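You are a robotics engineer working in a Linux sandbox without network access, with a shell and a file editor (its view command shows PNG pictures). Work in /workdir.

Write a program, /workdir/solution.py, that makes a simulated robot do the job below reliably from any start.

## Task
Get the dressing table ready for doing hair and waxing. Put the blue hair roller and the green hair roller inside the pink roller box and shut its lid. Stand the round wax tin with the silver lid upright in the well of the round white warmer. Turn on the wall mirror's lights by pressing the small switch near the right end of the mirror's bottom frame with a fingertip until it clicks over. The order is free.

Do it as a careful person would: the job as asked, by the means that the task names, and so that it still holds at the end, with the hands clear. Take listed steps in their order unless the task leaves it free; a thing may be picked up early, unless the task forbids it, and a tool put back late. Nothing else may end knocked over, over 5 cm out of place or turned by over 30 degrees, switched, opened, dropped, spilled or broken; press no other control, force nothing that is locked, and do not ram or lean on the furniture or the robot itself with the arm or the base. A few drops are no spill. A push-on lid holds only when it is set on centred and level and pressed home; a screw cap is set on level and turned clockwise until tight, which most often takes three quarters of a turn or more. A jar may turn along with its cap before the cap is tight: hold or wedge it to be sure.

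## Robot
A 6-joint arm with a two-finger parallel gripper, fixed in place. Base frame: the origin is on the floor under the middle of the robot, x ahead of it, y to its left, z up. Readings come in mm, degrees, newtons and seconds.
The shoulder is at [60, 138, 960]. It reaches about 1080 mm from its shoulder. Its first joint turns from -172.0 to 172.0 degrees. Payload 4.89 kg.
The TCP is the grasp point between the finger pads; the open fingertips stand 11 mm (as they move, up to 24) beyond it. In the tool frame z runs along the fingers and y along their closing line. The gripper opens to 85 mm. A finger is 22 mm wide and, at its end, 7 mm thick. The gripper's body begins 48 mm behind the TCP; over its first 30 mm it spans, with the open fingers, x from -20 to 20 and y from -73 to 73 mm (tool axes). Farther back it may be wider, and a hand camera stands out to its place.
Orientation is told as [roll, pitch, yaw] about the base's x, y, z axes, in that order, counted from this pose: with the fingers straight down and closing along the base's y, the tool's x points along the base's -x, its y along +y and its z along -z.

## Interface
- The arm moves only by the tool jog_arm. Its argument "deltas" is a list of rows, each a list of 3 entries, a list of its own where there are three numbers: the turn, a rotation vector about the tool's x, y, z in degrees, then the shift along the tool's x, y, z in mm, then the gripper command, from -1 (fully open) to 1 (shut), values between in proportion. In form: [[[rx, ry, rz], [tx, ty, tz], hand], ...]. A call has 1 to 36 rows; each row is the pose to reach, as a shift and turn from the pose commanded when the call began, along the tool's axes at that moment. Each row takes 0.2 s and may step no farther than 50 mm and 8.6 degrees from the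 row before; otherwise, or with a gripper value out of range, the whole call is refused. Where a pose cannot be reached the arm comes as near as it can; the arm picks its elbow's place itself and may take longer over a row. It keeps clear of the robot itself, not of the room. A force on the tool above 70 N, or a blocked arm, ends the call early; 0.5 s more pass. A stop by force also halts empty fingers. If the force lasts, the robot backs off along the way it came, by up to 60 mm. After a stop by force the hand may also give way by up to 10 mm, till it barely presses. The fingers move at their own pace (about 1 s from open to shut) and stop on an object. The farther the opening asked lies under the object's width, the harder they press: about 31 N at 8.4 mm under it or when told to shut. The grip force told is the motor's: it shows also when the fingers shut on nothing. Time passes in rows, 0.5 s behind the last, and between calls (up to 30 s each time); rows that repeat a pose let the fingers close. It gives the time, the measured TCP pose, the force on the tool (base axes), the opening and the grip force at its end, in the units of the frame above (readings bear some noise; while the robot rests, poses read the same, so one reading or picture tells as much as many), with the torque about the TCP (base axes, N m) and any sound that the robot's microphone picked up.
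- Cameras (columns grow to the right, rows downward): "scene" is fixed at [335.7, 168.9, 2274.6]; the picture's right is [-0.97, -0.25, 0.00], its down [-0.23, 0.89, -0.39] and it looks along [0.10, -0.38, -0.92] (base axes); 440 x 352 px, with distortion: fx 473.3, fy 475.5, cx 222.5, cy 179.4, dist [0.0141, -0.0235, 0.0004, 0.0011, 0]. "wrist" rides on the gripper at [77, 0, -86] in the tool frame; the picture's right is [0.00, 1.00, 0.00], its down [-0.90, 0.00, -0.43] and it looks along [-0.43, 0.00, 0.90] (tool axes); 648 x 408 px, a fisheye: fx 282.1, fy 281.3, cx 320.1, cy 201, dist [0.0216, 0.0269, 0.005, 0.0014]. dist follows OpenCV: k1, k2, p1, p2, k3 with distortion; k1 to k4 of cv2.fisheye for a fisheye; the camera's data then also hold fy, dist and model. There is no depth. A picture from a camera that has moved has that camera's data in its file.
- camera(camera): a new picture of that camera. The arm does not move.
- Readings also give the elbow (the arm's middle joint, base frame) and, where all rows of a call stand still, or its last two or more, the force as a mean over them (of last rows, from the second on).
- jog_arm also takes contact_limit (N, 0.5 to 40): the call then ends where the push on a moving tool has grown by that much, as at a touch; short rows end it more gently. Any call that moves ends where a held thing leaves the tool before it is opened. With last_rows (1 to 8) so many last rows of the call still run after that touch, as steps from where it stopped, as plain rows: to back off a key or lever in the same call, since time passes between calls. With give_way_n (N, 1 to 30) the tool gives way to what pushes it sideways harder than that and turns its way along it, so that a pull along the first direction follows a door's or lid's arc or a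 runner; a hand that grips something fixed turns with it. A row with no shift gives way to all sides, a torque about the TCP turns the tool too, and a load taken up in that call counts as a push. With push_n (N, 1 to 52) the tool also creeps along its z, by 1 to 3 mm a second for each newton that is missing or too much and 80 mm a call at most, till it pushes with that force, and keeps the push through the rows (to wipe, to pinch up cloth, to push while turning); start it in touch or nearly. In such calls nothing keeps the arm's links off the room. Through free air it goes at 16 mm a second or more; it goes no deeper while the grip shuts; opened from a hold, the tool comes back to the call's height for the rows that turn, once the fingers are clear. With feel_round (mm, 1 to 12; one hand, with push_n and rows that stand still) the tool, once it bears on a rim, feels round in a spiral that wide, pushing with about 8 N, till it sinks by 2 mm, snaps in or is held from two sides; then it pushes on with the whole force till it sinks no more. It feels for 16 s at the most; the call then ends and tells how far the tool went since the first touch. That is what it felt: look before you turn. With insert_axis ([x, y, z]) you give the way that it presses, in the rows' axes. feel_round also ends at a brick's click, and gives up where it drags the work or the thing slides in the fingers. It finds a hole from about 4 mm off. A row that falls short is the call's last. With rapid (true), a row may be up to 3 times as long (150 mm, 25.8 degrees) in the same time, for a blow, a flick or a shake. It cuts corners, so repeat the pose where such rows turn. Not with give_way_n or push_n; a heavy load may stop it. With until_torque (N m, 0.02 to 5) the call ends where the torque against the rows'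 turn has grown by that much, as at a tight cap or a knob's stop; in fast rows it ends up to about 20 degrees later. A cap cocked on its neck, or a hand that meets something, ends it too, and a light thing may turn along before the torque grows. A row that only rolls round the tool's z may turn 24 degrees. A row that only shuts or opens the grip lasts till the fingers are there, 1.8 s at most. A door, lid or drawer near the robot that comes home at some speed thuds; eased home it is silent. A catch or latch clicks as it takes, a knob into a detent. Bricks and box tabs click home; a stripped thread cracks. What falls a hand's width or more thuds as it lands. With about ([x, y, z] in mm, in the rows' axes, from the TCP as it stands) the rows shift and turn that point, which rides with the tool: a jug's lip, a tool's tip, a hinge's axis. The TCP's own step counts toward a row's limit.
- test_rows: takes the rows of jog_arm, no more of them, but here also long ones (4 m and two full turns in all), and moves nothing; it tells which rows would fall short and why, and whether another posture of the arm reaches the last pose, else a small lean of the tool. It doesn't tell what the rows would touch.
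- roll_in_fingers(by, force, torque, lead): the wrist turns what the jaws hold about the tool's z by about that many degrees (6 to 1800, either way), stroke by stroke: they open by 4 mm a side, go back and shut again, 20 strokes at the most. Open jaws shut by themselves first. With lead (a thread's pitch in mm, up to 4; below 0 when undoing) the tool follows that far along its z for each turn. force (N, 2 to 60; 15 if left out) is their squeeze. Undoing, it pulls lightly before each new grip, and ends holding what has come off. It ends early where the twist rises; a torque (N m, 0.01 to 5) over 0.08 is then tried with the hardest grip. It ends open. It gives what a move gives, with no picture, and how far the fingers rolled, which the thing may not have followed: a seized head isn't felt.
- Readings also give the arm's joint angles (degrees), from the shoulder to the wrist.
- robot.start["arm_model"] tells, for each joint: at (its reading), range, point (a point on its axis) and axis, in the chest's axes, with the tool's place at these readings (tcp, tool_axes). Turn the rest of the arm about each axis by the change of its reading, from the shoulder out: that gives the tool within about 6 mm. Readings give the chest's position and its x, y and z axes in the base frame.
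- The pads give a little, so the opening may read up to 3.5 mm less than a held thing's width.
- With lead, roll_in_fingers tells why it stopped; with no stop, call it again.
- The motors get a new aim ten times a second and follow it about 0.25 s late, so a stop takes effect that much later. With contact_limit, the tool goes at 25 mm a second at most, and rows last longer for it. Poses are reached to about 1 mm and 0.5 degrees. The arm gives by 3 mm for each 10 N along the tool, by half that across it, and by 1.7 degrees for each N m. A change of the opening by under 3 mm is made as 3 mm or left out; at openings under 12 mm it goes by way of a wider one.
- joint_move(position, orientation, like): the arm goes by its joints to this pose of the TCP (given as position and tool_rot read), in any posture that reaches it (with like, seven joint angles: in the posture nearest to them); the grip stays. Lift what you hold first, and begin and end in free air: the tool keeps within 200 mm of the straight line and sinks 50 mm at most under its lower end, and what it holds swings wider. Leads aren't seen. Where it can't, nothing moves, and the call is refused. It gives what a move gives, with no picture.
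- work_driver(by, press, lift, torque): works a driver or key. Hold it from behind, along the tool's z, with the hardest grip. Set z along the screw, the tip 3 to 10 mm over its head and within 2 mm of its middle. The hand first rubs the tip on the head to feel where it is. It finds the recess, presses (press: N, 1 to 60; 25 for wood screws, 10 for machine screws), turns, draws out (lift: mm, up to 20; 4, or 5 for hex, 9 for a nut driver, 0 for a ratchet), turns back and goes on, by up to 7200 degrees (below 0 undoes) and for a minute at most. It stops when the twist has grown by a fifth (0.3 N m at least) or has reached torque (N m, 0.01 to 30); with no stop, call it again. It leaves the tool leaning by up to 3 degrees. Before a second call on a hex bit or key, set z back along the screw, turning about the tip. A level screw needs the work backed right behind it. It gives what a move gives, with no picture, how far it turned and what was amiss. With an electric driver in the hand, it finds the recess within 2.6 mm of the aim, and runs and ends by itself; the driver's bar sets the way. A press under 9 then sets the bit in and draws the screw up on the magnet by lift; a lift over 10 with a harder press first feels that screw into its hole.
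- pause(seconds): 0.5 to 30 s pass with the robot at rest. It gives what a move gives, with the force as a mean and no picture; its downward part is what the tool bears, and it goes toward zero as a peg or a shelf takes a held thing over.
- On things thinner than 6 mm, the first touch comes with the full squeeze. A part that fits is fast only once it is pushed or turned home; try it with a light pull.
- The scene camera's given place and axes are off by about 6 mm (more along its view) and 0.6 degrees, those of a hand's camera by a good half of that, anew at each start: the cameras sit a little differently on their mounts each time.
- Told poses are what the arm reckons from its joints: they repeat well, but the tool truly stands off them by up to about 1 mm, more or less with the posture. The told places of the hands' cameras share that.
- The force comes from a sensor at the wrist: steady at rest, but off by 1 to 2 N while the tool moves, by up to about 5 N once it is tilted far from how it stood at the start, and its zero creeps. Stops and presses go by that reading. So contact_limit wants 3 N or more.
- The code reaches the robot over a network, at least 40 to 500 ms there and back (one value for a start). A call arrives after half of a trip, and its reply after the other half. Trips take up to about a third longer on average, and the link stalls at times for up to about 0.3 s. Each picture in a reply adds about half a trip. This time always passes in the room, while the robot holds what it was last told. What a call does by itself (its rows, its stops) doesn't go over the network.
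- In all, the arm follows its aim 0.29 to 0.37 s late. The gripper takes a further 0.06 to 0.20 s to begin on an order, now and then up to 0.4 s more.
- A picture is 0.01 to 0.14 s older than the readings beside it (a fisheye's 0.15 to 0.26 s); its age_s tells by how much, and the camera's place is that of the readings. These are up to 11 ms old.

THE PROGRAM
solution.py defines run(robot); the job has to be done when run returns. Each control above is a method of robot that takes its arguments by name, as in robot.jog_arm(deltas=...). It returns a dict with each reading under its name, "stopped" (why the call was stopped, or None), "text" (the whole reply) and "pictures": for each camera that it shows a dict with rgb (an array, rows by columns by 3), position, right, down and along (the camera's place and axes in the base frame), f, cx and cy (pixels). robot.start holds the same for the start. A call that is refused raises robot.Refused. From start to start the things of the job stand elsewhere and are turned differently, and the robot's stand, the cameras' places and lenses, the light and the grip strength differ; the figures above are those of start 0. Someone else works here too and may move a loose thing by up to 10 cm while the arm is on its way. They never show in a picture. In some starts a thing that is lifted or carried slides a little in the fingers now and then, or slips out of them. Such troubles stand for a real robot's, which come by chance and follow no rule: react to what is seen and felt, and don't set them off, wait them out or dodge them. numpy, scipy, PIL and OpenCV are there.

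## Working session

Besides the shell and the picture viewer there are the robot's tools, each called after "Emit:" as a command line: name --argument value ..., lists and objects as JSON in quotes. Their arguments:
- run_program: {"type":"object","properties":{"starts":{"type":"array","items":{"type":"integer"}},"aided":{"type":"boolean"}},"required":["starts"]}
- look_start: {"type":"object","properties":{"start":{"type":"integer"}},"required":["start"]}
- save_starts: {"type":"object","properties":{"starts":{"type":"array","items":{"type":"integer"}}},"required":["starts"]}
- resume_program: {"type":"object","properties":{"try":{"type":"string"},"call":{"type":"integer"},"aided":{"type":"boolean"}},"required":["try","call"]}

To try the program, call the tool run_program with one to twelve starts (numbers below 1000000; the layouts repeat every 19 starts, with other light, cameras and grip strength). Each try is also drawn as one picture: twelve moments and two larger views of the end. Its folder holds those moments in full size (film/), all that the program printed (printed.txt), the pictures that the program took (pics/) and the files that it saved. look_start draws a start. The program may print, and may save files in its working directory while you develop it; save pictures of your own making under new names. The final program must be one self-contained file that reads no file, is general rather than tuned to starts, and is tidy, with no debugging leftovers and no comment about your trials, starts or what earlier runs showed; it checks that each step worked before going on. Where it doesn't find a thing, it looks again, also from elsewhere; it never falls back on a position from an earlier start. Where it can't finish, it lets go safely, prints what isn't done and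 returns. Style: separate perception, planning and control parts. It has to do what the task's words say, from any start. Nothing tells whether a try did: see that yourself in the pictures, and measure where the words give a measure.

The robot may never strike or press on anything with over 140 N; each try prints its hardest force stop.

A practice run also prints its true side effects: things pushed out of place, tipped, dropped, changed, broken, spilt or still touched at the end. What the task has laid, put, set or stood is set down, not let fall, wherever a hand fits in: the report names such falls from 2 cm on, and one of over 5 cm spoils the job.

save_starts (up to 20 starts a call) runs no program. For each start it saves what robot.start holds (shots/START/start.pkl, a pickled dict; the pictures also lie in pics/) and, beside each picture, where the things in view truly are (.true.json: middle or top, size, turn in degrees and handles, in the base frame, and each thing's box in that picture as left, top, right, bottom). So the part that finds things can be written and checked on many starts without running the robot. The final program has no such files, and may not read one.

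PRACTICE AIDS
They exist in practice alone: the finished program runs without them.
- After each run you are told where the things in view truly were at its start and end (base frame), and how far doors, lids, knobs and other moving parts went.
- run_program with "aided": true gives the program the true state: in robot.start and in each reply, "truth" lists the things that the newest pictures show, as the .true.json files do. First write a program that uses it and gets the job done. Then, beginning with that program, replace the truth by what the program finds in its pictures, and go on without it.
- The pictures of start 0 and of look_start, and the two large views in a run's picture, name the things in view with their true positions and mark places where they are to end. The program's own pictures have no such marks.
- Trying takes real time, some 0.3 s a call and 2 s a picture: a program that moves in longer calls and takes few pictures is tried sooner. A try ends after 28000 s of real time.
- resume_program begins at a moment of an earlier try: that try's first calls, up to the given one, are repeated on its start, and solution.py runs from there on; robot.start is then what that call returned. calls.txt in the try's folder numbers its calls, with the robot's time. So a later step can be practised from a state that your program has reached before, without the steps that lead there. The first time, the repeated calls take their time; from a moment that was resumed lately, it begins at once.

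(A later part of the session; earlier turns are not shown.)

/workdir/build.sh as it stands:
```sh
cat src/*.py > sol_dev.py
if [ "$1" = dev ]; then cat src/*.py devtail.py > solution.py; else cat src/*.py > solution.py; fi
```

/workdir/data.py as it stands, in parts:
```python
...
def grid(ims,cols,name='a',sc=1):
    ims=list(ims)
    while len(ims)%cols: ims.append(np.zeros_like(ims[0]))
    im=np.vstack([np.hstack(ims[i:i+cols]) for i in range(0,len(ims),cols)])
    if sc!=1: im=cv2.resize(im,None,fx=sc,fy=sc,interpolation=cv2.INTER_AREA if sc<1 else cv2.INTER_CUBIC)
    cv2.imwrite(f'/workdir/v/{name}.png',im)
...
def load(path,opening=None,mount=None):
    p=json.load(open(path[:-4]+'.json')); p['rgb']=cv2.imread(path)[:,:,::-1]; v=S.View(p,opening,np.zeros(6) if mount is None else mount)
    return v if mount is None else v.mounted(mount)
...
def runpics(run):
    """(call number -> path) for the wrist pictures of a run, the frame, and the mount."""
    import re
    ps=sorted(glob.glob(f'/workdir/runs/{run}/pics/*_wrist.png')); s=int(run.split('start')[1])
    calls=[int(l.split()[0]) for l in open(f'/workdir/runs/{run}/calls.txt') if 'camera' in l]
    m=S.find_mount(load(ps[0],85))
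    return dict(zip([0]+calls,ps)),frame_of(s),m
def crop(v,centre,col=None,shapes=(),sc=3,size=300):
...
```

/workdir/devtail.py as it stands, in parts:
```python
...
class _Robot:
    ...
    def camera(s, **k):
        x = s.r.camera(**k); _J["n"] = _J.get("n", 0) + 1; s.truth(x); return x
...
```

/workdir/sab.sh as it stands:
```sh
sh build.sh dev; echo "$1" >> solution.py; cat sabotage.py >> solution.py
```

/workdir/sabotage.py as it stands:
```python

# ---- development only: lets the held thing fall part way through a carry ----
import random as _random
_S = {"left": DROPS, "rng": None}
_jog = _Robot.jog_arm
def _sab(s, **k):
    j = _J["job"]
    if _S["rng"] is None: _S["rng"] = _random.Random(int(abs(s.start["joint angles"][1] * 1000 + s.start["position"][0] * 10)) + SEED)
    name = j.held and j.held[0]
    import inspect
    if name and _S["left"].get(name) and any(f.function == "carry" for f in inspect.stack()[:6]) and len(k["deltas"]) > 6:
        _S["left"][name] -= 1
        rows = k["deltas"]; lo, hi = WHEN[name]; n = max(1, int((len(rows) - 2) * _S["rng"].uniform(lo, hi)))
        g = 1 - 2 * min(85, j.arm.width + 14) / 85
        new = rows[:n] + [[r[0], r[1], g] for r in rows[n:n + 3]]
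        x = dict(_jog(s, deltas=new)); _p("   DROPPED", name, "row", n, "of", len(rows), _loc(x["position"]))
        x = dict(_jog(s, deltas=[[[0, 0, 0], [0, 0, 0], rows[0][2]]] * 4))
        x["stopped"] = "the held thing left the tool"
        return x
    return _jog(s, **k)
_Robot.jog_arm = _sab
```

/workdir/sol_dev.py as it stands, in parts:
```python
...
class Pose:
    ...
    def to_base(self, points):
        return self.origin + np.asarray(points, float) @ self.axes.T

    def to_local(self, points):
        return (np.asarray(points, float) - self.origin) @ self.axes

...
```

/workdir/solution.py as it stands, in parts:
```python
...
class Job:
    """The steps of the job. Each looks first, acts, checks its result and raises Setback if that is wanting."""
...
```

Emit:
run_program --starts '[15,17,3,9]' --aided true

```text
start 15: the program ran to its end; ended at 217 s after 116 calls; force stops 0; side effects: none; picture: runs/015_start15/film.png
truly, at the start (base frame, mm): hair roller middle [544.0, 36.0, 811.0], turned 30.0 degrees; roller box top [797.0, -103.0, 827.0], turned -135.0 degrees; hair roller middle [609.0, 25.0, 811.0], turned 7.0 degrees; roller box lid middle [873.0, -180.0, 903.0], turned to 100.0 degrees (shut 0.0, open 100.0); honey wax tin middle [559.0, -49.0, 816.0], turned -135.0 degrees; wax warmer well top [658.0, -262.0, 815.0], turned -135.0 degrees; mirror light switch middle [477.0, -671.0, 1110.0], turned to -0.0 degrees (shut 0.0, open 40.0)
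truly, at the end (base frame, mm): hair roller middle [800.0, -66.0, 860.0], turned -117.0 degrees; roller box top [797.0, -103.0, 827.0], turned -135.0 degrees; hair roller middle [753.0, -121.0, 860.0], turned 34.0 degrees; roller box lid middle [795.0, -102.0, 882.0], turned to -0.0 degrees (shut 0.0, open 100.0); honey wax tin middle [658.0, -263.0, 851.0], turned -134.0 degrees; mirror light switch middle [473.0, -675.0, 1110.0], turned to 39.9 degrees (shut 0.0, open 40.0); honey wax tin lid middle [658.0, -263.0, 883.0], turned -134.0 degrees; roller box switch middle [682.0, -69.0, 805.0], turned to 0.0 degrees (shut 0.0, open 40.0); wax warmer dial middle [599.0, -203.0, 820.0], turned to 0.0 degrees (shut 0.0, open 180.0); hair roller middle [813.0, -120.0, 860.0], turned -135.0 degrees; hair roller middle [856.0, -78.0, 860.0], turned -135.0 degrees; hot roller box middle [785.0, -92.0, 812.0], turned -135.0 degrees; wax warmer middle [658.0, -262.0, 822.0], turned -135.0 degrees; press-on nail stand middle [453.0, -127.0, 789.0], turned -55.0 degrees; curling clamp middle [439.0, -291.0, 822.0], turned to -0.0 degrees (shut 0.0, open 18.0); hot roller box cord middle [894.0, -177.0, 835.0]
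truly, parts that move: roller box lid turns from 0 (shut) to 100 (open) degrees: 100 at the start, -0 to 100 on the way, -0 at the end; mirror light switch turns from 0 (shut) to 40 (open) degrees: -0 at the start, -0 to 39.9 on the way, 39.9 at the end; wax warmer dial turns from 0 (shut) to 180 (open) degrees: 0 at the start, 0 to 0 on the way, 0 at the end; curling clamp turns from 0 (shut) to 18 (open) degrees: -0 at the start, -0 to -0 on the way, -0 at the end; roller box switch turns from 0 (shut) to 40 (open) degrees: 0 at the start, 0 to 0 on the way, 0 at the end; wide dresser drawer slides from 0 (shut) to 336 (open) mm: 0 at the start, 0 to 0 on the way, 0 at the end; curling iron key slides from 0 (shut) to 3 (open) mm: -0 at the start, -0 to -0 on the way, -0 at the end; nail lamp key slides from 0 (shut) to 3 (open) mm: -0 at the start, -0 to -0 on the way, -0 at the end
blue roller: the held thing left the tool
green roller: the held thing left the tool
wax tin: the held thing left the tool
All done.

start 17: the program ran to its end; ended at 208 s after 114 calls; force stops 0; side effects: hot roller was dropped, not set down; hair roller was let fall 8 cm into its place; picture: runs/015_start17/film.png
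truly, at the start (base frame, mm): hair roller middle [738.0, 88.0, 811.0], turned 2.0 degrees; roller box top [797.0, -103.0, 827.0], turned -135.0 degrees; hair roller middle [452.0, -29.0, 811.0], turned 38.0 degrees; roller box lid middle [873.0, -180.0, 903.0], turned to 100.0 degrees (shut 0.0, open 100.0); honey wax tin middle [559.0, -49.0, 816.0], turned -135.0 degrees; wax warmer well top [658.0, -262.0, 815.0], turned -135.0 degrees
truly, at the end (base frame, mm): hair roller middle [759.0, 46.0, 811.0], turned -15.0 degrees; roller box top [797.0, -103.0, 827.0], turned -135.0 degrees; hair roller middle [800.0, -64.0, 860.0], turned 73.0 degrees; roller box lid middle [873.0, -180.0, 903.0], turned to 100.0 degrees (shut 0.0, open 100.0); honey wax tin middle [658.0, -262.0, 851.0], turned -134.0 degrees; honey wax tin lid middle [658.0, -262.0, 883.0], turned -134.0 degrees; roller box switch middle [682.0, -69.0, 805.0], turned to 0.0 degrees (shut 0.0, open 40.0); wax warmer dial middle [599.0, -203.0, 820.0], turned to 0.0 degrees (shut 0.0, open 180.0); hair roller middle [813.0, -120.0, 860.0], turned -135.0 degrees; hair roller middle [856.0, -78.0, 860.0], turned -135.0 degrees; press-on nail stand middle [453.0, -127.0, 789.0], turned -55.0 degrees; hot roller box middle [785.0, -92.0, 812.0], turned -135.0 degrees; wax warmer middle [658.0, -262.0, 822.0], turned -135.0 degrees; curling clamp middle [439.0, -291.0, 822.0], turned to -0.0 degrees (shut 0.0, open 18.0); hot roller box cord middle [894.0, -177.0, 835.0]; curling iron middle [444.0, -295.0, 797.0], turned -135.0 degrees
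truly, parts that move: roller box lid turns from 0 (shut) to 100 (open) degrees: 100 at the start, 100 to 100 on the way, 100 at the end; wax warmer dial turns from 0 (shut) to 180 (open) degrees: 0 at the start, 0 to 0 on the way, 0 at the end; curling clamp turns from 0 (shut) to 18 (open) degrees: -0 at the start, -0 to -0 on the way, -0 at the end; roller box switch turns from 0 (shut) to 40 (open) degrees: 0 at the start, 0 to 0 on the way, 0 at the end; lower right linen door turns from 0 (shut) to 100 (open) degrees: 0 at the start, 0 to 0 on the way, 0 at the end; wide dresser drawer slides from 0 (shut) to 336 (open) mm: 0 at the start, 0 to 0 on the way, 0 at the end; curling iron key slides from 0 (shut) to 3 (open) mm: -0 at the start, -0 to -0 on the way, -0 at the end; mirror light switch turns from 0 (shut) to 40 (open) degrees: -0 at the start, -0 to 39.9 on the way, 39.9 at the end
blue roller: the held thing left the tool
blue roller: there is no clear way for the hand
blue roller: there is no clear way for the hand
green roller: the held thing left the tool
wax tin: the held thing left the tool
blue roller: there is no clear way for the hand
blue roller: there is no clear way for the hand
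blue roller: there is no clear way for the hand
blue roller: there is no clear way for the hand
blue roller: there is no clear way for the hand
blue roller: there is no clear way for the hand
blue roller: there is no clear way for the hand
blue roller: there is no clear way for the hand
blue roller: there is no clear way for the hand
Not done: blue roller, lid.

start 3: the program ran to its end; ended at 210 s after 104 calls; force stops 0; side effects: hot roller was dropped, not set down; hair roller was let fall 9 cm into its place; picture: runs/015_start3/film.png
truly, at the start (base frame, mm): hair roller middle [447.0, 528.0, 811.0], turned 177.0 degrees; roller box top [587.0, 540.0, 827.0], turned -90.0 degrees; hair roller middle [483.0, 383.0, 811.0], turned -58.0 degrees; roller box lid middle [695.0, 540.0, 903.0], turned to 100.0 degrees (shut 0.0, open 100.0); honey wax tin middle [380.0, 410.0, 816.0], turned -90.0 degrees; wax warmer well top [600.0, 330.0, 815.0], turned -90.0 degrees; mirror light switch middle [762.0, -87.0, 1110.0], turned to -0.0 degrees (shut 0.0, open 40.0)
truly, at the end (base frame, mm): hair roller middle [562.0, 534.0, 860.0], turned -147.0 degrees; hair roller middle [579.0, 505.0, 845.0], turned -79.0 degrees; roller box lid middle [585.0, 540.0, 882.0], turned to -0.0 degrees (shut 0.0, open 100.0); honey wax tin middle [601.0, 330.0, 851.0], turned -89.0 degrees; mirror light switch middle [762.0, -93.0, 1110.0], turned to 39.9 degrees (shut 0.0, open 40.0); honey wax tin lid middle [601.0, 330.0, 883.0], turned -89.0 degrees; roller box switch middle [482.0, 483.0, 805.0], turned to 0.0 degrees (shut 0.0, open 40.0); wax warmer dial middle [518.0, 330.0, 820.0], turned to 0.0 degrees (shut 0.0, open 180.0);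 hair roller middle [611.0, 541.0, 860.0], turned -89.0 degrees; hair roller middle [610.0, 600.0, 860.0], turned -90.0 degrees; hot roller box middle [570.0, 540.0, 812.0], turned -90.0 degrees; press-on nail stand middle [360.0, 280.0, 789.0], turned -10.0 degrees; wax warmer middle [600.0, 330.0, 822.0], turned -90.0 degrees; curling clamp middle [466.0, 155.0, 822.0], turned to -0.0 degrees (shut 0.0, open 18.0); hot roller box cord middle [707.0, 557.0, 835.0]; curling iron middle [472.0, 155.0, 797.0], turned -90.0 degrees
truly, parts that move: roller box lid turns from 0 (shut) to 100 (open) degrees: 100 at the start, -0 to 100 on the way, -0 at the end; mirror light switch turns from 0 (shut) to 40 (open) degrees: -0 at the start, -0 to 39.9 on the way, 39.9 at the end; roller box switch turns from 0 (shut) to 40 (open) degrees: 0 at the start, 0 to 0 on the way, 0 at the end; wax warmer dial turns from 0 (shut) to 180 (open) degrees: 0 at the start, 0 to 0 on the way, 0 at the end; curling clamp turns from 0 (shut) to 18 (open) degrees: -0 at the start, -0 to -0 on the way, -0 at the end; wide dresser drawer slides from 0 (shut) to 336 (open) mm: 0 at the start, 0 to 0 on the way, 0 at the end; curling iron key slides from 0 (shut) to 3 (open) mm: -0 at the start, -0 to -0 on the way, -0 at the end; nail lamp key slides from 0 (shut) to 3 (open) mm: -0 at the start, -0 to -0 on the way, -0 at the end
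blue roller: the held thing left the tool
green roller: the held thing left the tool
green roller: there is no room for the fingers
wax tin: the held thing left the tool
All done.

start 9: the program ran to its end; ended at 721 s after 372 calls; force stops 0; side effects: wax tin tipped; wax tin was dropped, not set down; picture: runs/015_start9/film.png
truly, at the start (base frame, mm): hair roller middle [439.0, 508.0, 811.0], turned -79.0 degrees; roller box top [587.0, 440.0, 827.0], turned -90.0 degrees; hair roller middle [435.0, 387.0, 811.0], turned -176.0 degrees; roller box lid middle [695.0, 440.0, 903.0], turned to 100.0 degrees (shut 0.0, open 100.0); honey wax tin middle [380.0, 310.0, 816.0], turned -90.0 degrees; wax warmer well top [600.0, 230.0, 815.0], turned -90.0 degrees
truly, at the end (base frame, mm): hair roller middle [578.0, 390.0, 845.0], turned -45.0 degrees; hair roller middle [569.0, 472.0, 844.0], turned 92.0 degrees; roller box lid middle [585.0, 440.0, 882.0], turned to -0.0 degrees (shut 0.0, open 100.0); honey wax tin middle [406.0, 298.0, 817.0], turned -136.0 degrees; wax warmer well top [600.0, 230.0, 815.0], turned -90.0 degrees; mirror light switch middle [762.0, -193.0, 1110.0], turned to 39.9 degrees (shut 0.0, open 40.0); honey wax tin lid middle [384.0, 321.0, 818.0], turned -136.0 degrees; roller box switch middle [482.0, 383.0, 805.0], turned to 0.0 degrees (shut 0.0, open 40.0); wax warmer dial middle [518.0, 230.0, 820.0], turned to 0.3 degrees (shut 0.0, open 180.0); hair roller middle [610.0, 440.0, 860.0], turned -91.0 degrees; hot roller box middle [570.0, 440.0, 812.0], turned -90.0 degrees; press-on nail stand middle [360.0, 180.0, 789.0], turned -10.0 degrees; wax warmer middle [600.0, 230.0, 822.0], turned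 -90.0 degrees; curling clamp middle [466.0, 55.0, 822.0], turned to -0.0 degrees (shut 0.0, open 18.0); hot roller box cord middle [707.0, 457.0, 835.0]; curling iron middle [472.0, 55.0, 797.0], turned -90.0 degrees
truly, parts that move: roller box lid turns from 0 (shut) to 100 (open) degrees: 100 at the start, -0 to 100 on the way, -0 at the end; roller box switch turns from 0 (shut) to 40 (open) degrees: 0 at the start, 0 to 0 on the way, 0 at the end; wax warmer dial turns from 0 (shut) to 180 (open) degrees: 0 at the start, 0 to 0.3 on the way, 0.3 at the end; curling clamp turns from 0 (shut) to 18 (open) degrees: -0 at the start, -0 to -0 on the way, -0 at the end; wide dresser drawer slides from 0 (shut) to 336 (open) mm: 0 at the start, 0 to 0 on the way, 0 at the end; curling iron key slides from 0 (shut) to 3 (open) mm: -0 at the start, -0 to -0 on the way, -0 at the end; hair dryer switch turns from 0 (shut) to 40 (open) degrees: -0 at the start, -0 to -0 on the way, -0 at the end; nail lamp key slides from 0 (shut) to 3 (open) mm: -0 at the start, -0 to -0 on the way, -0 at the end
blue roller: the held thing left the tool
green roller: the held thing left the tool
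wax tin: the held thing left the tool
wax tin: it is not to be seen
wax tin: it is not to be seen
wax tin: it is not to be seen
wax tin: it is not to be seen
wax tin: it is not to be seen
wax tin: it is not to be seen
wax tin: it is not to be seen
wax tin: it is not to be seen
wax tin: it is not to be seen
wax tin: it is not to be seen
wax tin: it is not to be seen
Not done: wax tin.
```

```bash
cd /workdir && grep -A9 "DROPPED blue" runs/015_start17/log.txt | cut -c1-190; echo; grep -n "plan_grasp blue\|find blue -> \[" runs/015_start17/log.txt | head -12 | cut -c1-120; echo; grep -A14 "DROPPED green" runs/015_start3/log.txt | cut -c1-190; echo;  grep -B2 -A5 "DROPPED tin" runs/015_start*/log.txt | grep "DROPPED\|TRUE" | cut -c1-190
```

```text
[ 25.3 c11]    DROPPED blue row 6 of 17 [-95.0, 57.3, 919.2]
[ 33.7 c16]    TRUE roller [-134, 76, 811] t0
[ 33.7 c16] find tin -> [-207.9, -129.2, 817.6] tilt 0 (0.6s)
[ 33.7 c16] find green -> [-298.4, -190.6, 811.0] tilt 0 
[ 33.7 c16] find rose -> None 
[ 33.7 c16] find purple -> None 
[ 33.7 c16] find blue -> [-134.8, 79.3, 811.0] tilt 0 
[ 36.8 c18] fit_box -> [-0.6, -0.8, 0.0] y-45.29 
[ 36.8 c18] find tin -> None (0.6s)
[ 36.8 c18] find blue -> [-135.5, 78.0, 811.0] tilt 0 

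6:[  3.7 c2] find blue -> [-177.8, 96.6, 811.0] tilt 0 
16:[  7.8 c4] plan_grasp blue -> [-178.5, 94.8, 839.3] y25 p-12 w32 o56 (0.4s)
21:[ 13.7 c6] find blue -> [-176.5, 94.3, 811.0] tilt 0 
22:[ 13.7 c6] plan_grasp blue -> [-177.2, 92.4, 839.3] y25 p-12 w32 o56 (0.4s)
32:[ 33.7 c16] find blue -> [-134.8, 79.3, 811.0] tilt 0 
35:[ 36.8 c18] find blue -> [-135.5, 78.0, 811.0] tilt 0 
39:[ 36.8 c18] plan_grasp blue -> [-132.1, 76.8, 838.8] y-65 p22 w32 o56 (0.5s)
42:[ 40.0 c20] find blue -> [-135.9, 77.6, 811.0] tilt 0 
46:[ 40.0 c20] plan_grasp blue -> [-132.6, 76.4, 838.8] y-65 p22 w32 o56 (0.4s)
49:[ 43.0 c22] find blue -> [-135.6, 77.8, 811.0] tilt 0 
66:[ 67.4 c34] find blue -> [-133.4, 81.8, 811.0] tilt 0 (1.0s)
72:[ 71.2 c36] find blue -> [-133.9, 80.7, 811.0] tilt 0 

[ 82.5 c39]    DROPPED green row 10 of 18 [-34.6, 34.2, 968.0]
[ 91.5 c44]    TRUE roller [-25, -6, 860] t0; roller [-8, -35, 845] t89; roller [24, 1, 860] t0
[ 91.5 c44] find tin -> [-208.5, -130.5, 814.9] tilt 0 (0.6s)
[ 91.5 c44] find blue -> None 
[ 91.5 c44] find rose -> None 
[ 91.5 c44] find purple -> None 
[ 91.5 c44] find green -> [-11.2, -34.4, 844.7] tilt 90 
[ 95.3 c46] fit_box -> [-2.3, 0.8, 0.0] y0.06 
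[ 95.3 c46] find tin -> None (0.5s)
[ 95.3 c46] find blue -> [-26.5, -5.9, 860.0] tilt 0 
[ 95.3 c46] find green -> [-8.9, -33.6, 842.6] tilt 90 
[ 95.3 c46] find rose -> [22.1, 1.8, 860.0] tilt 0 
[ 95.3 c46] find purple -> [20.9, 60.8, 860.0] tilt 0 
[ 98.2 c48] fit_box -> [-2.3, 1.2, 0.0] y0.32 
[ 98.2 c48] find tin -> None (0.5s)

runs/015_start15/log.txt:[155.4 c80]    DROPPED tin row 5 of 16 [-106.9, -165.2, 940.8]
runs/015_start15/log.txt-[162.5 c85]    TRUE ax tin [-174, -143, 816] t0; in lid [-174, -143, 848] t0
runs/015_start17/log.txt:[120.3 c61]    DROPPED tin row 8 of 16 [-37.3, -191.6, 940.6]
runs/015_start17/log.txt-[127.6 c66]    TRUE ax tin [-102, -167, 816] t0; in lid [-102, -167, 848] t0
runs/015_start3/log.txt:[142.5 c68]    DROPPED tin row 6 of 16 [-86.5, -174.9, 940.3]
runs/015_start3/log.txt-[150.2 c73]    TRUE ax tin [-153, -116, 816] t0; in lid [-153, -116, 848] t0
runs/015_start9/log.txt:[189.7 c84]    DROPPED tin row 9 of 16 [-14.8, -201.3, 939.6]
runs/015_start9/log.txt-[198.2 c89]    TRUE ax tin [-181, -142, 817] t89; in lid [-203, -119, 818] t89
```

View /workdir/runs/015_start9/film.png

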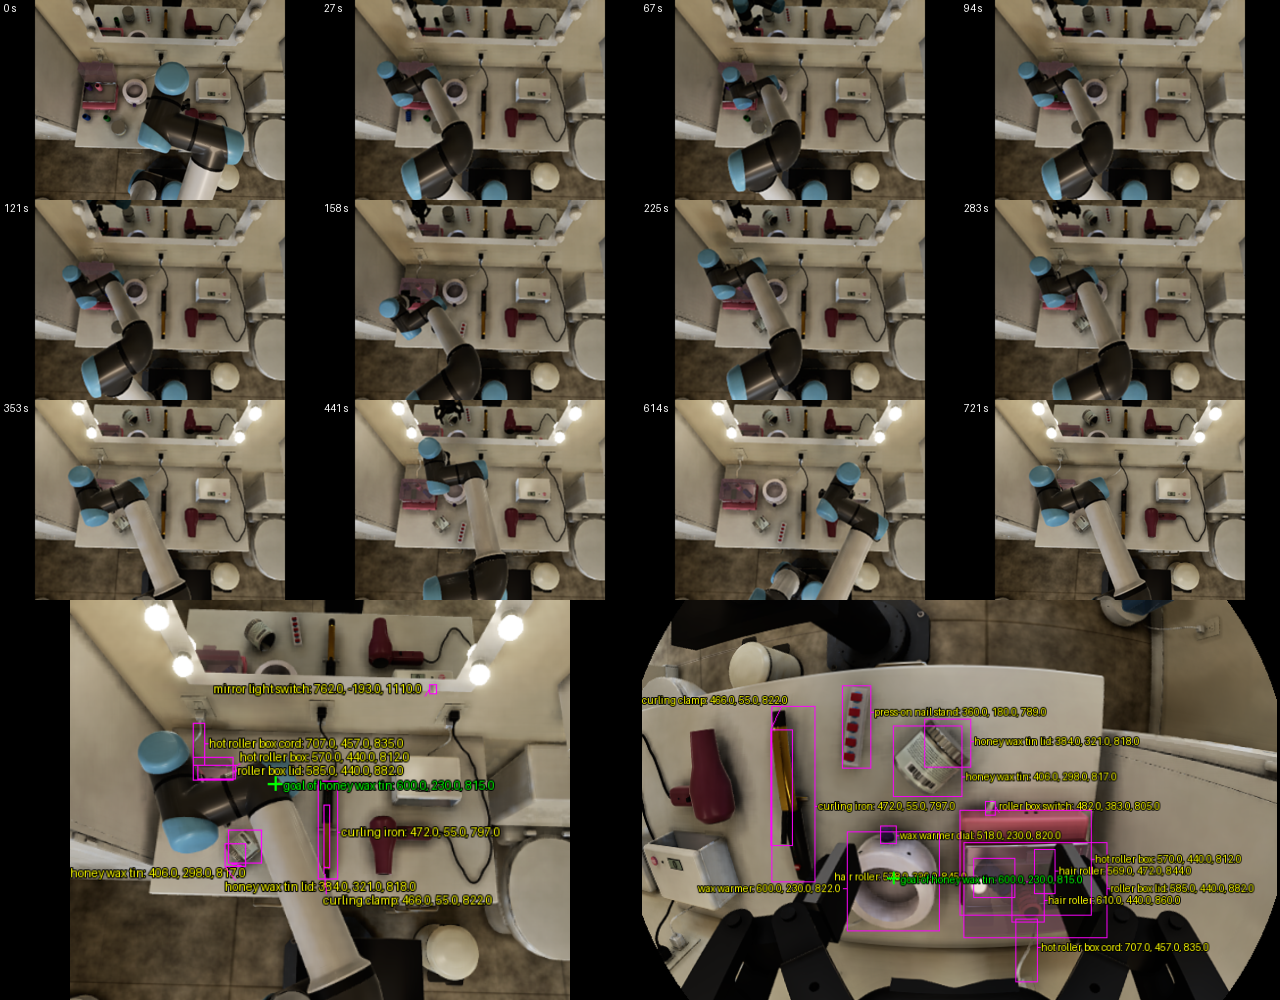

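```bash
cd /workdir && cat runs/012_start17/printed.txt | cut -c1-170 | head -60
```

```text
6 76.0 -2.19 [(-23, 0)]; 14 76.0 -2.25 [(-23, 0)]; 25 76.0 -2.57 [(-23, 1)]; 40 76.0 -2.5 [(-23, 0)]; 55 76.0 -2.47 [(-22, 0)]; 70 76.0 -2.71 [(-23, 0)]; 85 76.0 -2.35 [(
```

```bash
cd /workdir && cat runs/012_start17/printed.txt | fold -w 200; cat runs/012_start17/calls.txt | tail -30 | tr '\n' ';'
```

```text
6 76.0 -2.19 [(-23, 0)]; 14 76.0 -2.25 [(-23, 0)]; 25 76.0 -2.57 [(-23, 1)]; 40 76.0 -2.5 [(-23, 0)]; 55 76.0 -2.47 [(-22, 0)]; 70 76.0 -2.71 [(-23, 0)]; 85 76.0 -2.35 [(-23, 0)]; stopped in row 5: th
e held thing left the tool; the commanded pose is now the measured one [ -0.2   0.3 100.7]
85 178.6 s jog_arm;86 180.1 s jog_arm;87 182.5 s jog_arm;88 183.8 s jog_arm;89 185.8 s jog_arm;90 185.8 s camera;91 188.1 s jog_arm;92 188.2 s camera;93 190.2 s jog_arm;94 190.2 s camera;95 193.6 s jog_arm;96 193.7 s camera;97 196.3 s jog_arm;98 198.7 s jog_arm;99 200.0 s jog_arm;100 201.3 s jog_arm;101 201.4 s camera;102 203.0 s jog_arm;103 203.1 s camera;104 204.7 s jog_arm;105 204.8 s camera;106 206.6 s jog_arm;107 206.7 s camera;108 208.5 s jog_arm;109 208.6 s camera;110 210.3 s jog_arm;111 210.4 s camera;112 212.2 s jog_arm;113 212.3 s camera;114 213.6 s jog_arm;
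```

```bash
cd /workdir && cat > t25.py <<'E'
from data import *
P,F,m=runpics('015_start9')
ks=[k for k in P if 87<=k<=108]; print(ks)
c=F.to_base([-181,-142,817]); ims=[]
for k in ks[:8]:
    v=load(P[k],85,m); print(k,F.to_local(v.camera.origin).round())
    ims.append(crop(v,c,sc=2.5,size=320))
grid(ims,4)
E
python3 t25.py; grep -h -A12 '"honey wax tin' shots/9/pics/000_scene.true.json | tr -d ' \n' | cut -c1-900
```

```text
[89, 91, 93, 95, 97, 99, 101, 103, 105, 107]
89 [-233. -107. 1193.]
91 [-234. -107. 1194.]
93 [-123. -128. 1173.]
95 [-257.  -29. 1129.]
97 [-193. -297. 1174.]
99 [ -46. -166. 1146.]
101 [-178. -517. 1182.]
103 [ -90.   -7. 1083.]
{"time_s":0.0,"things":[{"name":"hairroller","centre":[439.0,508.0,811.0],"size":[32.0,32.0,62.0],"yaw":-79.0,"tilt":0,"foot_top_z":[780.0,842.0],"box":[83,200,98,212]},{"name":"rollerbox","top":[587.0,440.0,827.0],"size":[176.0,110.0],"yaw":-90.0},{"name":"hairroller","centre":[435.0,387.0,811.0],"size":[32.0,32.0,62.0],"yaw":-176.0,"tilt":0,"foot_top_z":[780.0,842.0],"box":[120,202,134,215]},{"name":"rollerboxlid","centre":[695.0,440.0,903.0],"handles":[[719.0,440.0,969.0]],"moves":"turns","axis":[0.0,1.0,0.0],"pivot":[649.0,440.0,846.0],"now":100.0,"shut_open":[0.0,100.0],"box":[74,107,144,145]},{"name":"honeywaxtin","centre":[380.0,310.0,816.0],"size":[76.0,76.0,72.0],"yaw":-90.0,"tilt":0,"foot_top_z":[780.0,852.0],"box":[142,217,161,238]},{"name":"waxwarmerwell","top":[600.0,230.0,815.0],"size":[90.0,90.0],"yaw":-90.0}]}
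```

View /workdir/v/a.png

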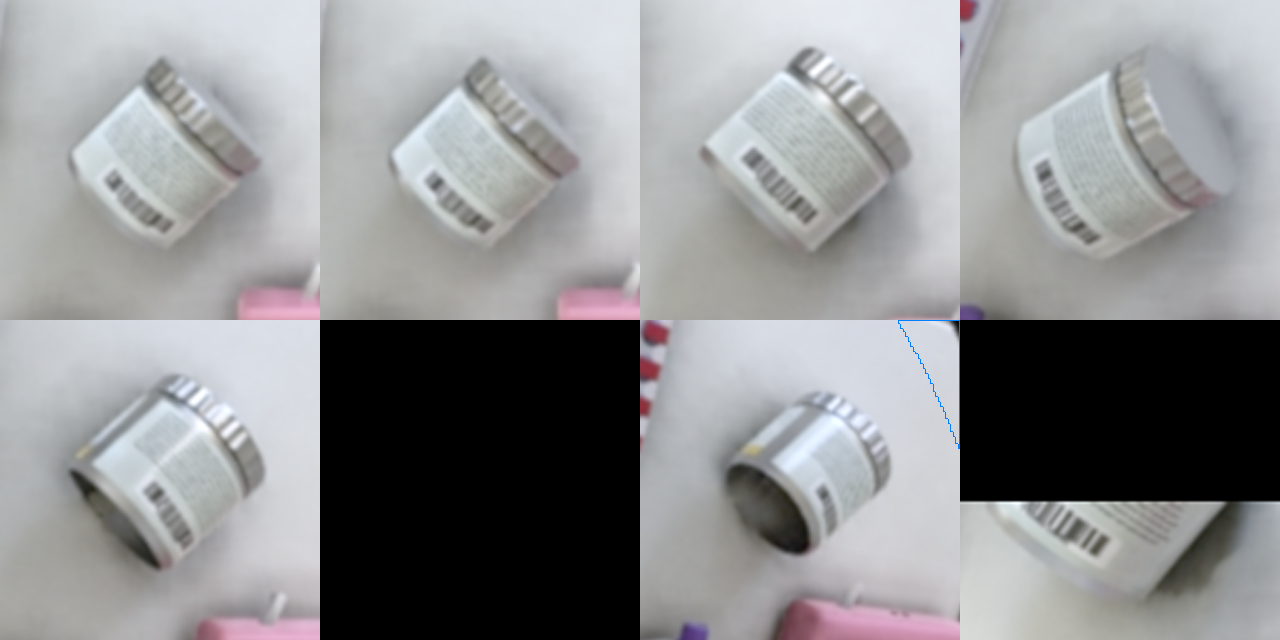

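```bash
cd /workdir
cat > quick.py <<'E'

# ---- development only: give up at the first failed search for the tin, skip the mirror ----
_search = Job.search
def _s(s, name):
    try: return _search(s, name)
    except Setback:
        if name == "tin": raise KeyboardInterrupt
        raise
Job.search = _s
Job.light_mirror = lambda s: None
_run2 = run
def run(robot):
    try: _run2(robot)
    except KeyboardInterrupt: print("gave up")
E
sh sab.sh 'DROPS={"tin":6}; SEED=1; WHEN={"tin":(.3,.95)}' && cat quick.py >> solution.py && python3 -c "import solution" && rm -f log.txt
```

```text
(no output)
```

Emit:
run_program --starts '[0,1,2,4,5,6]' --aided true

```text
start 0: the program ran to its end; ended at 251 s after 148 calls; force stops 0; side effects: honey wax tin was let fall 5 cm into its place; picture: runs/016_start0/film.png
truly, at the start (base frame, mm): hair roller middle [627.0, -21.0, 811.0], turned -131.0 degrees; roller box top [761.0, -139.0, 827.0], turned -135.0 degrees; hair roller middle [730.0, 28.0, 811.0], turned -155.0 degrees; roller box lid middle [838.0, -216.0, 903.0], turned to 100.0 degrees (shut 0.0, open 100.0); honey wax tin middle [523.0, -85.0, 816.0], turned -135.0 degrees; wax warmer well top [622.0, -297.0, 815.0], turned -135.0 degrees
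truly, at the end (base frame, mm): hair roller middle [763.0, -103.0, 860.0], turned -129.0 degrees; roller box top [761.0, -139.0, 827.0], turned -135.0 degrees; hair roller middle [718.0, -148.0, 860.0], turned 162.0 degrees; roller box lid middle [760.0, -137.0, 882.0], turned to -0.0 degrees (shut 0.0, open 100.0); honey wax tin middle [622.0, -299.0, 851.0], turned -147.0 degrees; honey wax tin lid middle [622.0, -299.0, 883.0], turned -147.0 degrees; roller box switch middle [647.0, -105.0, 805.0], turned to 0.0 degrees (shut 0.0, open 40.0); wax warmer dial middle [564.0, -240.0, 820.0], turned to 0.0 degrees (shut 0.0, open 180.0); hair roller middle [778.0, -155.0, 860.0], turned -135.0 degrees; hair roller middle [820.0, -113.0, 860.0], turned -135.0 degrees; hot roller box middle [750.0, -127.0, 812.0], turned -135.0 degrees; press-on nail stand middle [417.0, -163.0, 789.0], turned -55.0 degrees; wax warmer middle [623.0, -298.0, 822.0], turned -135.0 degrees; curling clamp middle [404.0, -326.0, 822.0], turned to -0.0 degrees (shut 0.0, open 18.0); hot roller box cord middle [859.0, -212.0, 835.0]; curling iron middle [408.0, -330.0, 797.0], turned -135.0 degrees
truly, parts that move: roller box lid turns from 0 (shut) to 100 (open) degrees: 100 at the start, -0 to 100 on the way, -0 at the end; wax warmer dial turns from 0 (shut) to 180 (open) degrees: 0 at the start, 0 to 0 on the way, 0 at the end; curling clamp turns from 0 (shut) to 18 (open) degrees: -0 at the start, -0 to -0 on the way, -0 at the end; roller box switch turns from 0 (shut) to 40 (open) degrees: 0 at the start, 0 to 0 on the way, 0 at the end; wide dresser drawer slides from 0 (shut) to 336 (open) mm: 0 at the start, 0 to 0 on the way, 0 at the end; lower right linen door turns from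 0 (shut) to 100 (open) degrees: 0 at the start, 0 to 0 on the way, 0 at the end; curling iron key slides from 0 (shut) to 3 (open) mm: -0 at the start, -0 to -0 on the way, -0 at the end
wax tin: the held thing left the tool
wax tin: the held thing left the tool
wax tin: the held thing left the tool
wax tin: the held thing left the tool
wax tin: the held thing left the tool
wax tin: the held thing left the tool
All done.

start 1: the program ran to its end; ended at 259 s after 144 calls; force stops 0; side effects: wax tin was dropped, not set down; honey wax tin was let fall 6 cm into its place; picture: runs/016_start1/film.png
truly, at the start (base frame, mm): hair roller middle [453.0, 495.0, 811.0], turned -142.0 degrees; roller box top [587.0, 490.0, 827.0], turned -90.0 degrees; hair roller middle [454.0, 414.0, 811.0], turned -103.0 degrees; roller box lid middle [695.0, 490.0, 903.0], turned to 100.0 degrees (shut 0.0, open 100.0); honey wax tin middle [380.0, 360.0, 816.0], turned -90.0 degrees; wax warmer well top [600.0, 280.0, 815.0], turned -90.0 degrees; mirror light switch middle [762.0, -137.0, 1110.0], turned to -0.0 degrees (shut 0.0, open 40.0)
truly, at the end (base frame, mm): hair roller middle [555.0, 516.0, 860.0], turned -143.0 degrees; hair roller middle [562.0, 440.0, 860.0], turned -123.0 degrees; roller box lid middle [585.0, 490.0, 882.0], turned to -0.0 degrees (shut 0.0, open 100.0); honey wax tin middle [601.0, 280.0, 851.0], turned -99.0 degrees; mirror light switch middle [762.0, -137.0, 1110.0], turned to -0.0 degrees (shut 0.0, open 40.0); honey wax tin lid middle [601.0, 280.0, 883.0], turned -99.0 degrees; roller box switch middle [482.0, 433.0, 805.0], turned to 0.0 degrees (shut 0.0, open 40.0); wax warmer dial middle [517.0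, 280.0, 820.0], turned to 0.0 degrees (shut 0.0, open 180.0); hair roller middle [610.0, 490.0, 860.0], turned -90.0 degrees; press-on nail stand middle [360.0, 230.0, 789.0], turned -10.0 degrees; wax warmer middle [600.0, 280.0, 822.0], turned -90.0 degrees; hot roller box middle [570.0, 490.0, 812.0], turned -90.0 degrees; hair roller middle [610.0, 550.0, 860.0], turned -90.0 degrees; curling clamp middle [466.0, 105.0, 822.0], turned to -0.0 degrees (shut 0.0, open 18.0); curling iron middle [472.0, 105.0, 797.0], turned -90.0 degrees; hot roller box cord middle [707.0, 507.0, 835.0]
truly, parts that move: roller box lid turns from 0 (shut) to 100 (open) degrees: 100 at the start, -0 to 100 on the way, -0 at the end; mirror light switch turns from 0 (shut) to 40 (open) degrees: -0 at the start, -0 to -0 on the way, -0 at the end; wax warmer dial turns from 0 (shut) to 180 (open) degrees: 0 at the start, 0 to 0 on the way, 0 at the end; curling clamp turns from 0 (shut) to 18 (open) degrees: -0 at the start, -0 to -0 on the way, -0 at the end; roller box switch turns from 0 (shut) to 40 (open) degrees: 0 at the start, 0 to 0 on the way, 0 at the end; wide dresser drawer slides from 0 (shut) to 336 (open) mm: 0 at the start, 0 to 0 on the way, 0 at the end; curling iron key slides from 0 (shut) to 3 (open) mm: -0 at the start, -0 to -0 on the way, -0 at the end
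wax tin: the held thing left the tool
wax tin: the held thing left the tool
wax tin: the held thing left the tool
wax tin: the held thing left the tool
wax tin: the held thing left the tool
wax tin: the held thing left the tool
All done.

start 2: the program ran to its end; ended at 279 s after 148 calls; force stops 0; side effects: none; picture: runs/016_start2/film.png
truly, at the start (base frame, mm): hair roller middle [600.0, 98.0, 811.0], turned -1.0 degrees; roller box top [797.0, -103.0, 827.0], turned -135.0 degrees; hair roller middle [636.0, 6.0, 811.0], turned 166.0 degrees; roller box lid middle [873.0, -180.0, 903.0], turned to 100.0 degrees (shut 0.0, open 100.0); honey wax tin middle [559.0, -49.0, 816.0], turned -135.0 degrees; wax warmer well top [658.0, -262.0, 815.0], turned -135.0 degrees
truly, at the end (base frame, mm): hair roller middle [806.0, -60.0, 860.0], turned -2.0 degrees; hair roller middle [765.0, -102.0, 860.0], turned 167.0 degrees; roller box lid middle [795.0, -102.0, 882.0], turned to -0.0 degrees (shut 0.0, open 100.0); honey wax tin middle [659.0, -262.0, 851.0], turned -117.0 degrees; honey wax tin lid middle [659.0, -262.0, 883.0], turned -117.0 degrees; roller box switch middle [682.0, -69.0, 805.0], turned to 0.0 degrees (shut 0.0, open 40.0); wax warmer dial middle [600.0, -202.0, 820.0], turned to 0.0 degrees (shut 0.0, open 180.0); hair roller middle [813.0, -120.0, 860.0], turned -135.0 degrees; hair roller middle [856.0, -78.0, 860.0], turned -135.0 degrees; hot roller box middle [785.0, -92.0, 812.0], turned -135.0 degrees; press-on nail stand middle [453.0, -127.0, 789.0], turned -55.0 degrees; wax warmer middle [658.0, -261.0, 822.0], turned -135.0 degrees; curling clamp middle [439.0, -291.0, 822.0], turned to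 -0.0 degrees (shut 0.0, open 18.0); hot roller box cord middle [894.0, -177.0, 835.0]; curling iron middle [444.0, -295.0, 797.0], turned -135.0 degrees; hot roller box plug middle [933.0, -240.0, 897.0], turned -135.0 degrees
truly, parts that move: roller box lid turns from 0 (shut) to 100 (open) degrees: 100 at the start, -0 to 100 on the way, -0 at the end; wax warmer dial turns from 0 (shut) to 180 (open) degrees: 0 at the start, 0 to 0 on the way, 0 at the end; curling clamp turns from 0 (shut) to 18 (open) degrees: -0 at the start, -0 to -0 on the way, -0 at the end; roller box switch turns from 0 (shut) to 40 (open) degrees: 0 at the start, 0 to 0 on the way, 0 at the end; wide dresser drawer slides from 0 (shut) to 336 (open) mm: 0 at the start, 0 to 0 on the way, 0 at the end; curling iron key slides from 0 (shut) to 3 (open) mm: -0 at the start, -0 to -0 on the way, -0 at the end
wax tin: the held thing left the tool
wax tin: the held thing left the tool
wax tin: the held thing left the tool
wax tin: the held thing left the tool
wax tin: the held thing left the tool
wax tin: the held thing left the tool
All done.

start 4: the program ran to its end; ended at 188 s after 85 calls; force stops 0; side effects: wax tin tipped; picture: runs/016_start4/film.png
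truly, at the start (base frame, mm): hair roller middle [745.0, -35.0, 811.0], turned -140.0 degrees; roller box top [797.0, -174.0, 827.0], turned -135.0 degrees; hair roller middle [515.0, -49.0, 811.0], turned 70.0 degrees; roller box lid middle [874.0, -251.0, 903.0], turned to 100.0 degrees (shut 0.0, open 100.0); honey wax tin middle [559.0, -120.0, 816.0], turned -135.0 degrees; wax warmer well top [658.0, -332.0, 815.0], turned -135.0 degrees; mirror light switch middle [477.0, -741.0, 1110.0], turned to -0.0 degrees (shut 0.0, open 40.0)
truly, at the end (base frame, mm): hair roller middle [800.0, -137.0, 860.0], turned -137.0 degrees; roller box top [797.0, -174.0, 827.0], turned -135.0 degrees; hair roller middle [754.0, -195.0, 860.0], turned 72.0 degrees; roller box lid middle [795.0, -173.0, 882.0], turned to -0.0 degrees (shut 0.0, open 100.0); honey wax tin middle [658.0, -336.0, 869.0], turned -144.0 degrees; wax warmer well top [658.0, -332.0, 815.0], turned -135.0 degrees; hair roller middle [856.0, -148.0, 860.0], turned -135.0 degrees; hair roller middle [813.0, -191.0, 860.0], turned -135.0 degrees; hot roller box middle [785.0, -162.0, 812.0], turned -135.0 degrees; hot roller box cord middle [894.0, -247.0, 835.0]; hot roller box plug middle [933.0, -311.0, 897.0], turned -135.0 degrees; roller box switch middle [682.0, -140.0, 805.0], turned to 0.0 degrees (shut 0.0, open 40.0); honey wax tin lid middle [667.0, -355.0, 893.0], turned -144.0 degrees; wax warmer middle [658.0, -332.0, 822.0], turned -135.0 degrees; wax warmer dial middle [599.0, -274.0, 820.0], turned to 0.0 degrees (shut 0.0, open 180.0); wax warmer cord middle [679.0, -468.0, 826.0]
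truly, parts that move: roller box lid turns from 0 (shut) to 100 (open) degrees: 100 at the start, -0 to 100 on the way, -0 at the end; mirror light switch turns from 0 (shut) to 40 (open) degrees: -0 at the start, -0 to -0 on the way, -0 at the end; wax warmer dial turns from 0 (shut) to 180 (open) degrees: 0 at the start, 0 to 0 on the way, 0 at the end; curling clamp turns from 0 (shut) to 18 (open) degrees: -0 at the start, -0 to -0 on the way, -0 at the end; roller box switch turns from 0 (shut) to 40 (open) degrees: 0 at the start, 0 to 0 on the way, 0 at the end; wide dresser drawer slides from 0 (shut) to 336 (open) mm: 0 at the start, 0 to 0 on the way, 0 at the end; curling iron key slides from 0 (shut) to 3 (open) mm: -0 at the start, -0 to -0 on the way, -0 at the end; hair dryer switch turns from 0 (shut) to 40 (open) degrees: -0 at the start, -0 to -0 on the way, -0 at the end
wax tin: the held thing left the tool
gave up

start 5: the program ran to its end; ended at 136 s after 75 calls; force stops 0; side effects: none; picture: runs/016_start5/film.png
truly, at the start (base frame, mm): hair roller middle [367.0, 522.0, 811.0], turned -167.0 degrees; roller box top [587.0, 440.0, 827.0], turned -90.0 degrees; hair roller middle [329.0, 387.0, 811.0], turned -179.0 degrees; roller box lid middle [695.0, 440.0, 903.0], turned to 100.0 degrees (shut 0.0, open 100.0); honey wax tin middle [380.0, 310.0, 816.0], turned -90.0 degrees; wax warmer well top [600.0, 230.0, 815.0], turned -90.0 degrees; mirror light switch middle [762.0, -187.0, 1110.0], turned to -0.0 degrees (shut 0.0, open 40.0)
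truly, at the end (base frame, mm): hair roller middle [566.0, 471.0, 860.0], turned 135.0 degrees; roller box top [587.0, 440.0, 827.0], turned -90.0 degrees; hair roller middle [563.0, 399.0, 860.0], turned -162.0 degrees; roller box lid middle [585.0, 440.0, 882.0], turned to -0.0 degrees (shut 0.0, open 100.0); honey wax tin middle [552.0, 246.0, 901.0], turned -99.0 degrees; wax warmer well top [600.0, 230.0, 815.0], turned -90.0 degrees; mirror light switch middle [762.0, -187.0, 1110.0], turned to -0.0 degrees (shut 0.0, open 40.0); hair roller middle [610.0, 500.0, 860.0], turned -90.0 degrees; hair roller middle [610.0, 440.0, 860.0], turned -90.0 degrees; hot roller box middle [570.0, 440.0, 812.0], turned -90.0 degrees; hot roller box cord middle [707.0, 457.0, 835.0]; hot roller box plug middle [779.0, 440.0, 897.0], turned -90.0 degrees; honey wax tin lid middle [552.0, 246.0, 933.0], turned -99.0 degrees; roller box switch middle [482.0, 383.0, 805.0], turned to 0.0 degrees (shut 0.0, open 40.0); wax warmer middle [600.0, 230.0, 822.0], turned -90.0 degrees; wax warmer dial middle [518.0, 230.0, 820.0], turned to 0.0 degrees (shut 0.0, open 180.0)
truly, parts that move: roller box lid turns from 0 (shut) to 100 (open) degrees: 100 at the start, -0 to 100 on the way, -0 at the end; mirror light switch turns from 0 (shut) to 40 (open) degrees: -0 at the start, -0 to -0 on the way, -0 at the end; roller box switch turns from 0 (shut) to 40 (open) degrees: 0 at the start, 0 to 0 on the way, 0 at the end; wax warmer dial turns from 0 (shut) to 180 (open) degrees: 0 at the start, 0 to 0 on the way, 0 at the end; curling clamp turns from 0 (shut) to 18 (open) degrees: -0 at the start, -0 to -0 on the way, -0 at the end; wide dresser drawer slides from 0 (shut) to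 336 (open) mm: 0 at the start, 0 to 0 on the way, 0 at the end; lower right linen door turns from 0 (shut) to 100 (open) degrees: 0 at the start, 0 to 0 on the way, 0 at the end; curling iron key slides from 0 (shut) to 3 (open) mm: -0 at the start, -0 to -0 on the way, -0 at the end
wax tin: the held thing left the tool
gave up

start 6: the program ran to its end; ended at 177 s after 89 calls; force stops 0; side effects: none; picture: runs/016_start6/film.png
truly, at the start (base frame, mm): hair roller middle [711.0, -13.0, 811.0], turned 92.0 degrees; roller box top [797.0, -174.0, 827.0], turned -135.0 degrees; hair roller middle [529.0, -34.0, 811.0], turned -76.0 degrees; roller box lid middle [874.0, -251.0, 903.0], turned to 100.0 degrees (shut 0.0, open 100.0); honey wax tin middle [559.0, -120.0, 816.0], turned -135.0 degrees; wax warmer well top [658.0, -332.0, 815.0], turned -135.0 degrees; mirror light switch middle [477.0, -741.0, 1110.0], turned to -0.0 degrees (shut 0.0, open 40.0)
truly, at the end (base frame, mm): hair roller middle [800.0, -135.0, 860.0], turned 92.0 degrees; roller box top [797.0, -174.0, 827.0], turned -135.0 degrees; hair roller middle [754.0, -190.0, 860.0], turned -82.0 degrees; roller box lid middle [795.0, -173.0, 882.0], turned to -0.0 degrees (shut 0.0, open 100.0); honey wax tin middle [631.0, -310.0, 901.0], turned -159.0 degrees; wax warmer well top [658.0, -332.0, 815.0], turned -135.0 degrees; mirror light switch middle [477.0, -741.0, 1110.0], turned to -0.0 degrees (shut 0.0, open 40.0); hair roller middle [856.0, -148.0, 860.0], turned -135.0 degrees; hair roller middle [813.0, -191.0, 860.0], turned -135.0 degrees; hot roller box middle [785.0, -162.0, 812.0], turned -135.0 degrees; hot roller box cord middle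 [894.0, -247.0, 835.0]; hot roller box plug middle [933.0, -311.0, 897.0], turned -135.0 degrees; roller box switch middle [682.0, -140.0, 805.0], turned to 0.0 degrees (shut 0.0, open 40.0); honey wax tin lid middle [631.0, -310.0, 933.0], turned -159.0 degrees; wax warmer middle [658.0, -332.0, 822.0], turned -135.0 degrees; wax warmer dial middle [599.0, -274.0, 820.0], turned to 0.0 degrees (shut 0.0, open 180.0)
truly, parts that move: roller box lid turns from 0 (shut) to 100 (open) degrees: 100 at the start, -0 to 100 on the way, -0 at the end; mirror light switch turns from 0 (shut) to 40 (open) degrees: -0 at the start, -0 to -0 on the way, -0 at the end; roller box switch turns from 0 (shut) to 40 (open) degrees: 0 at the start, 0 to 0 on the way, 0 at the end; wax warmer dial turns from 0 (shut) to 180 (open) degrees: 0 at the start, 0 to 0 on the way, 0 at the end; curling clamp turns from 0 (shut) to 18 (open) degrees: -0 at the start, -0 to -0 on the way, -0 at the end; wide dresser drawer slides from 0 (shut) to 336 (open) mm: 0 at the start, 0 to 0 on the way, 0 at the end; curling iron key slides from 0 (shut) to 3 (open) mm: -0 at the start, -0 to -0 on the way, -0 at the end; hair dryer switch turns from 0 (shut) to 40 (open) degrees: -0 at the start, -0 to -0 on the way, -0 at the end
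wax tin: the held thing left the tool
wax tin: the held thing left the tool
gave up
```

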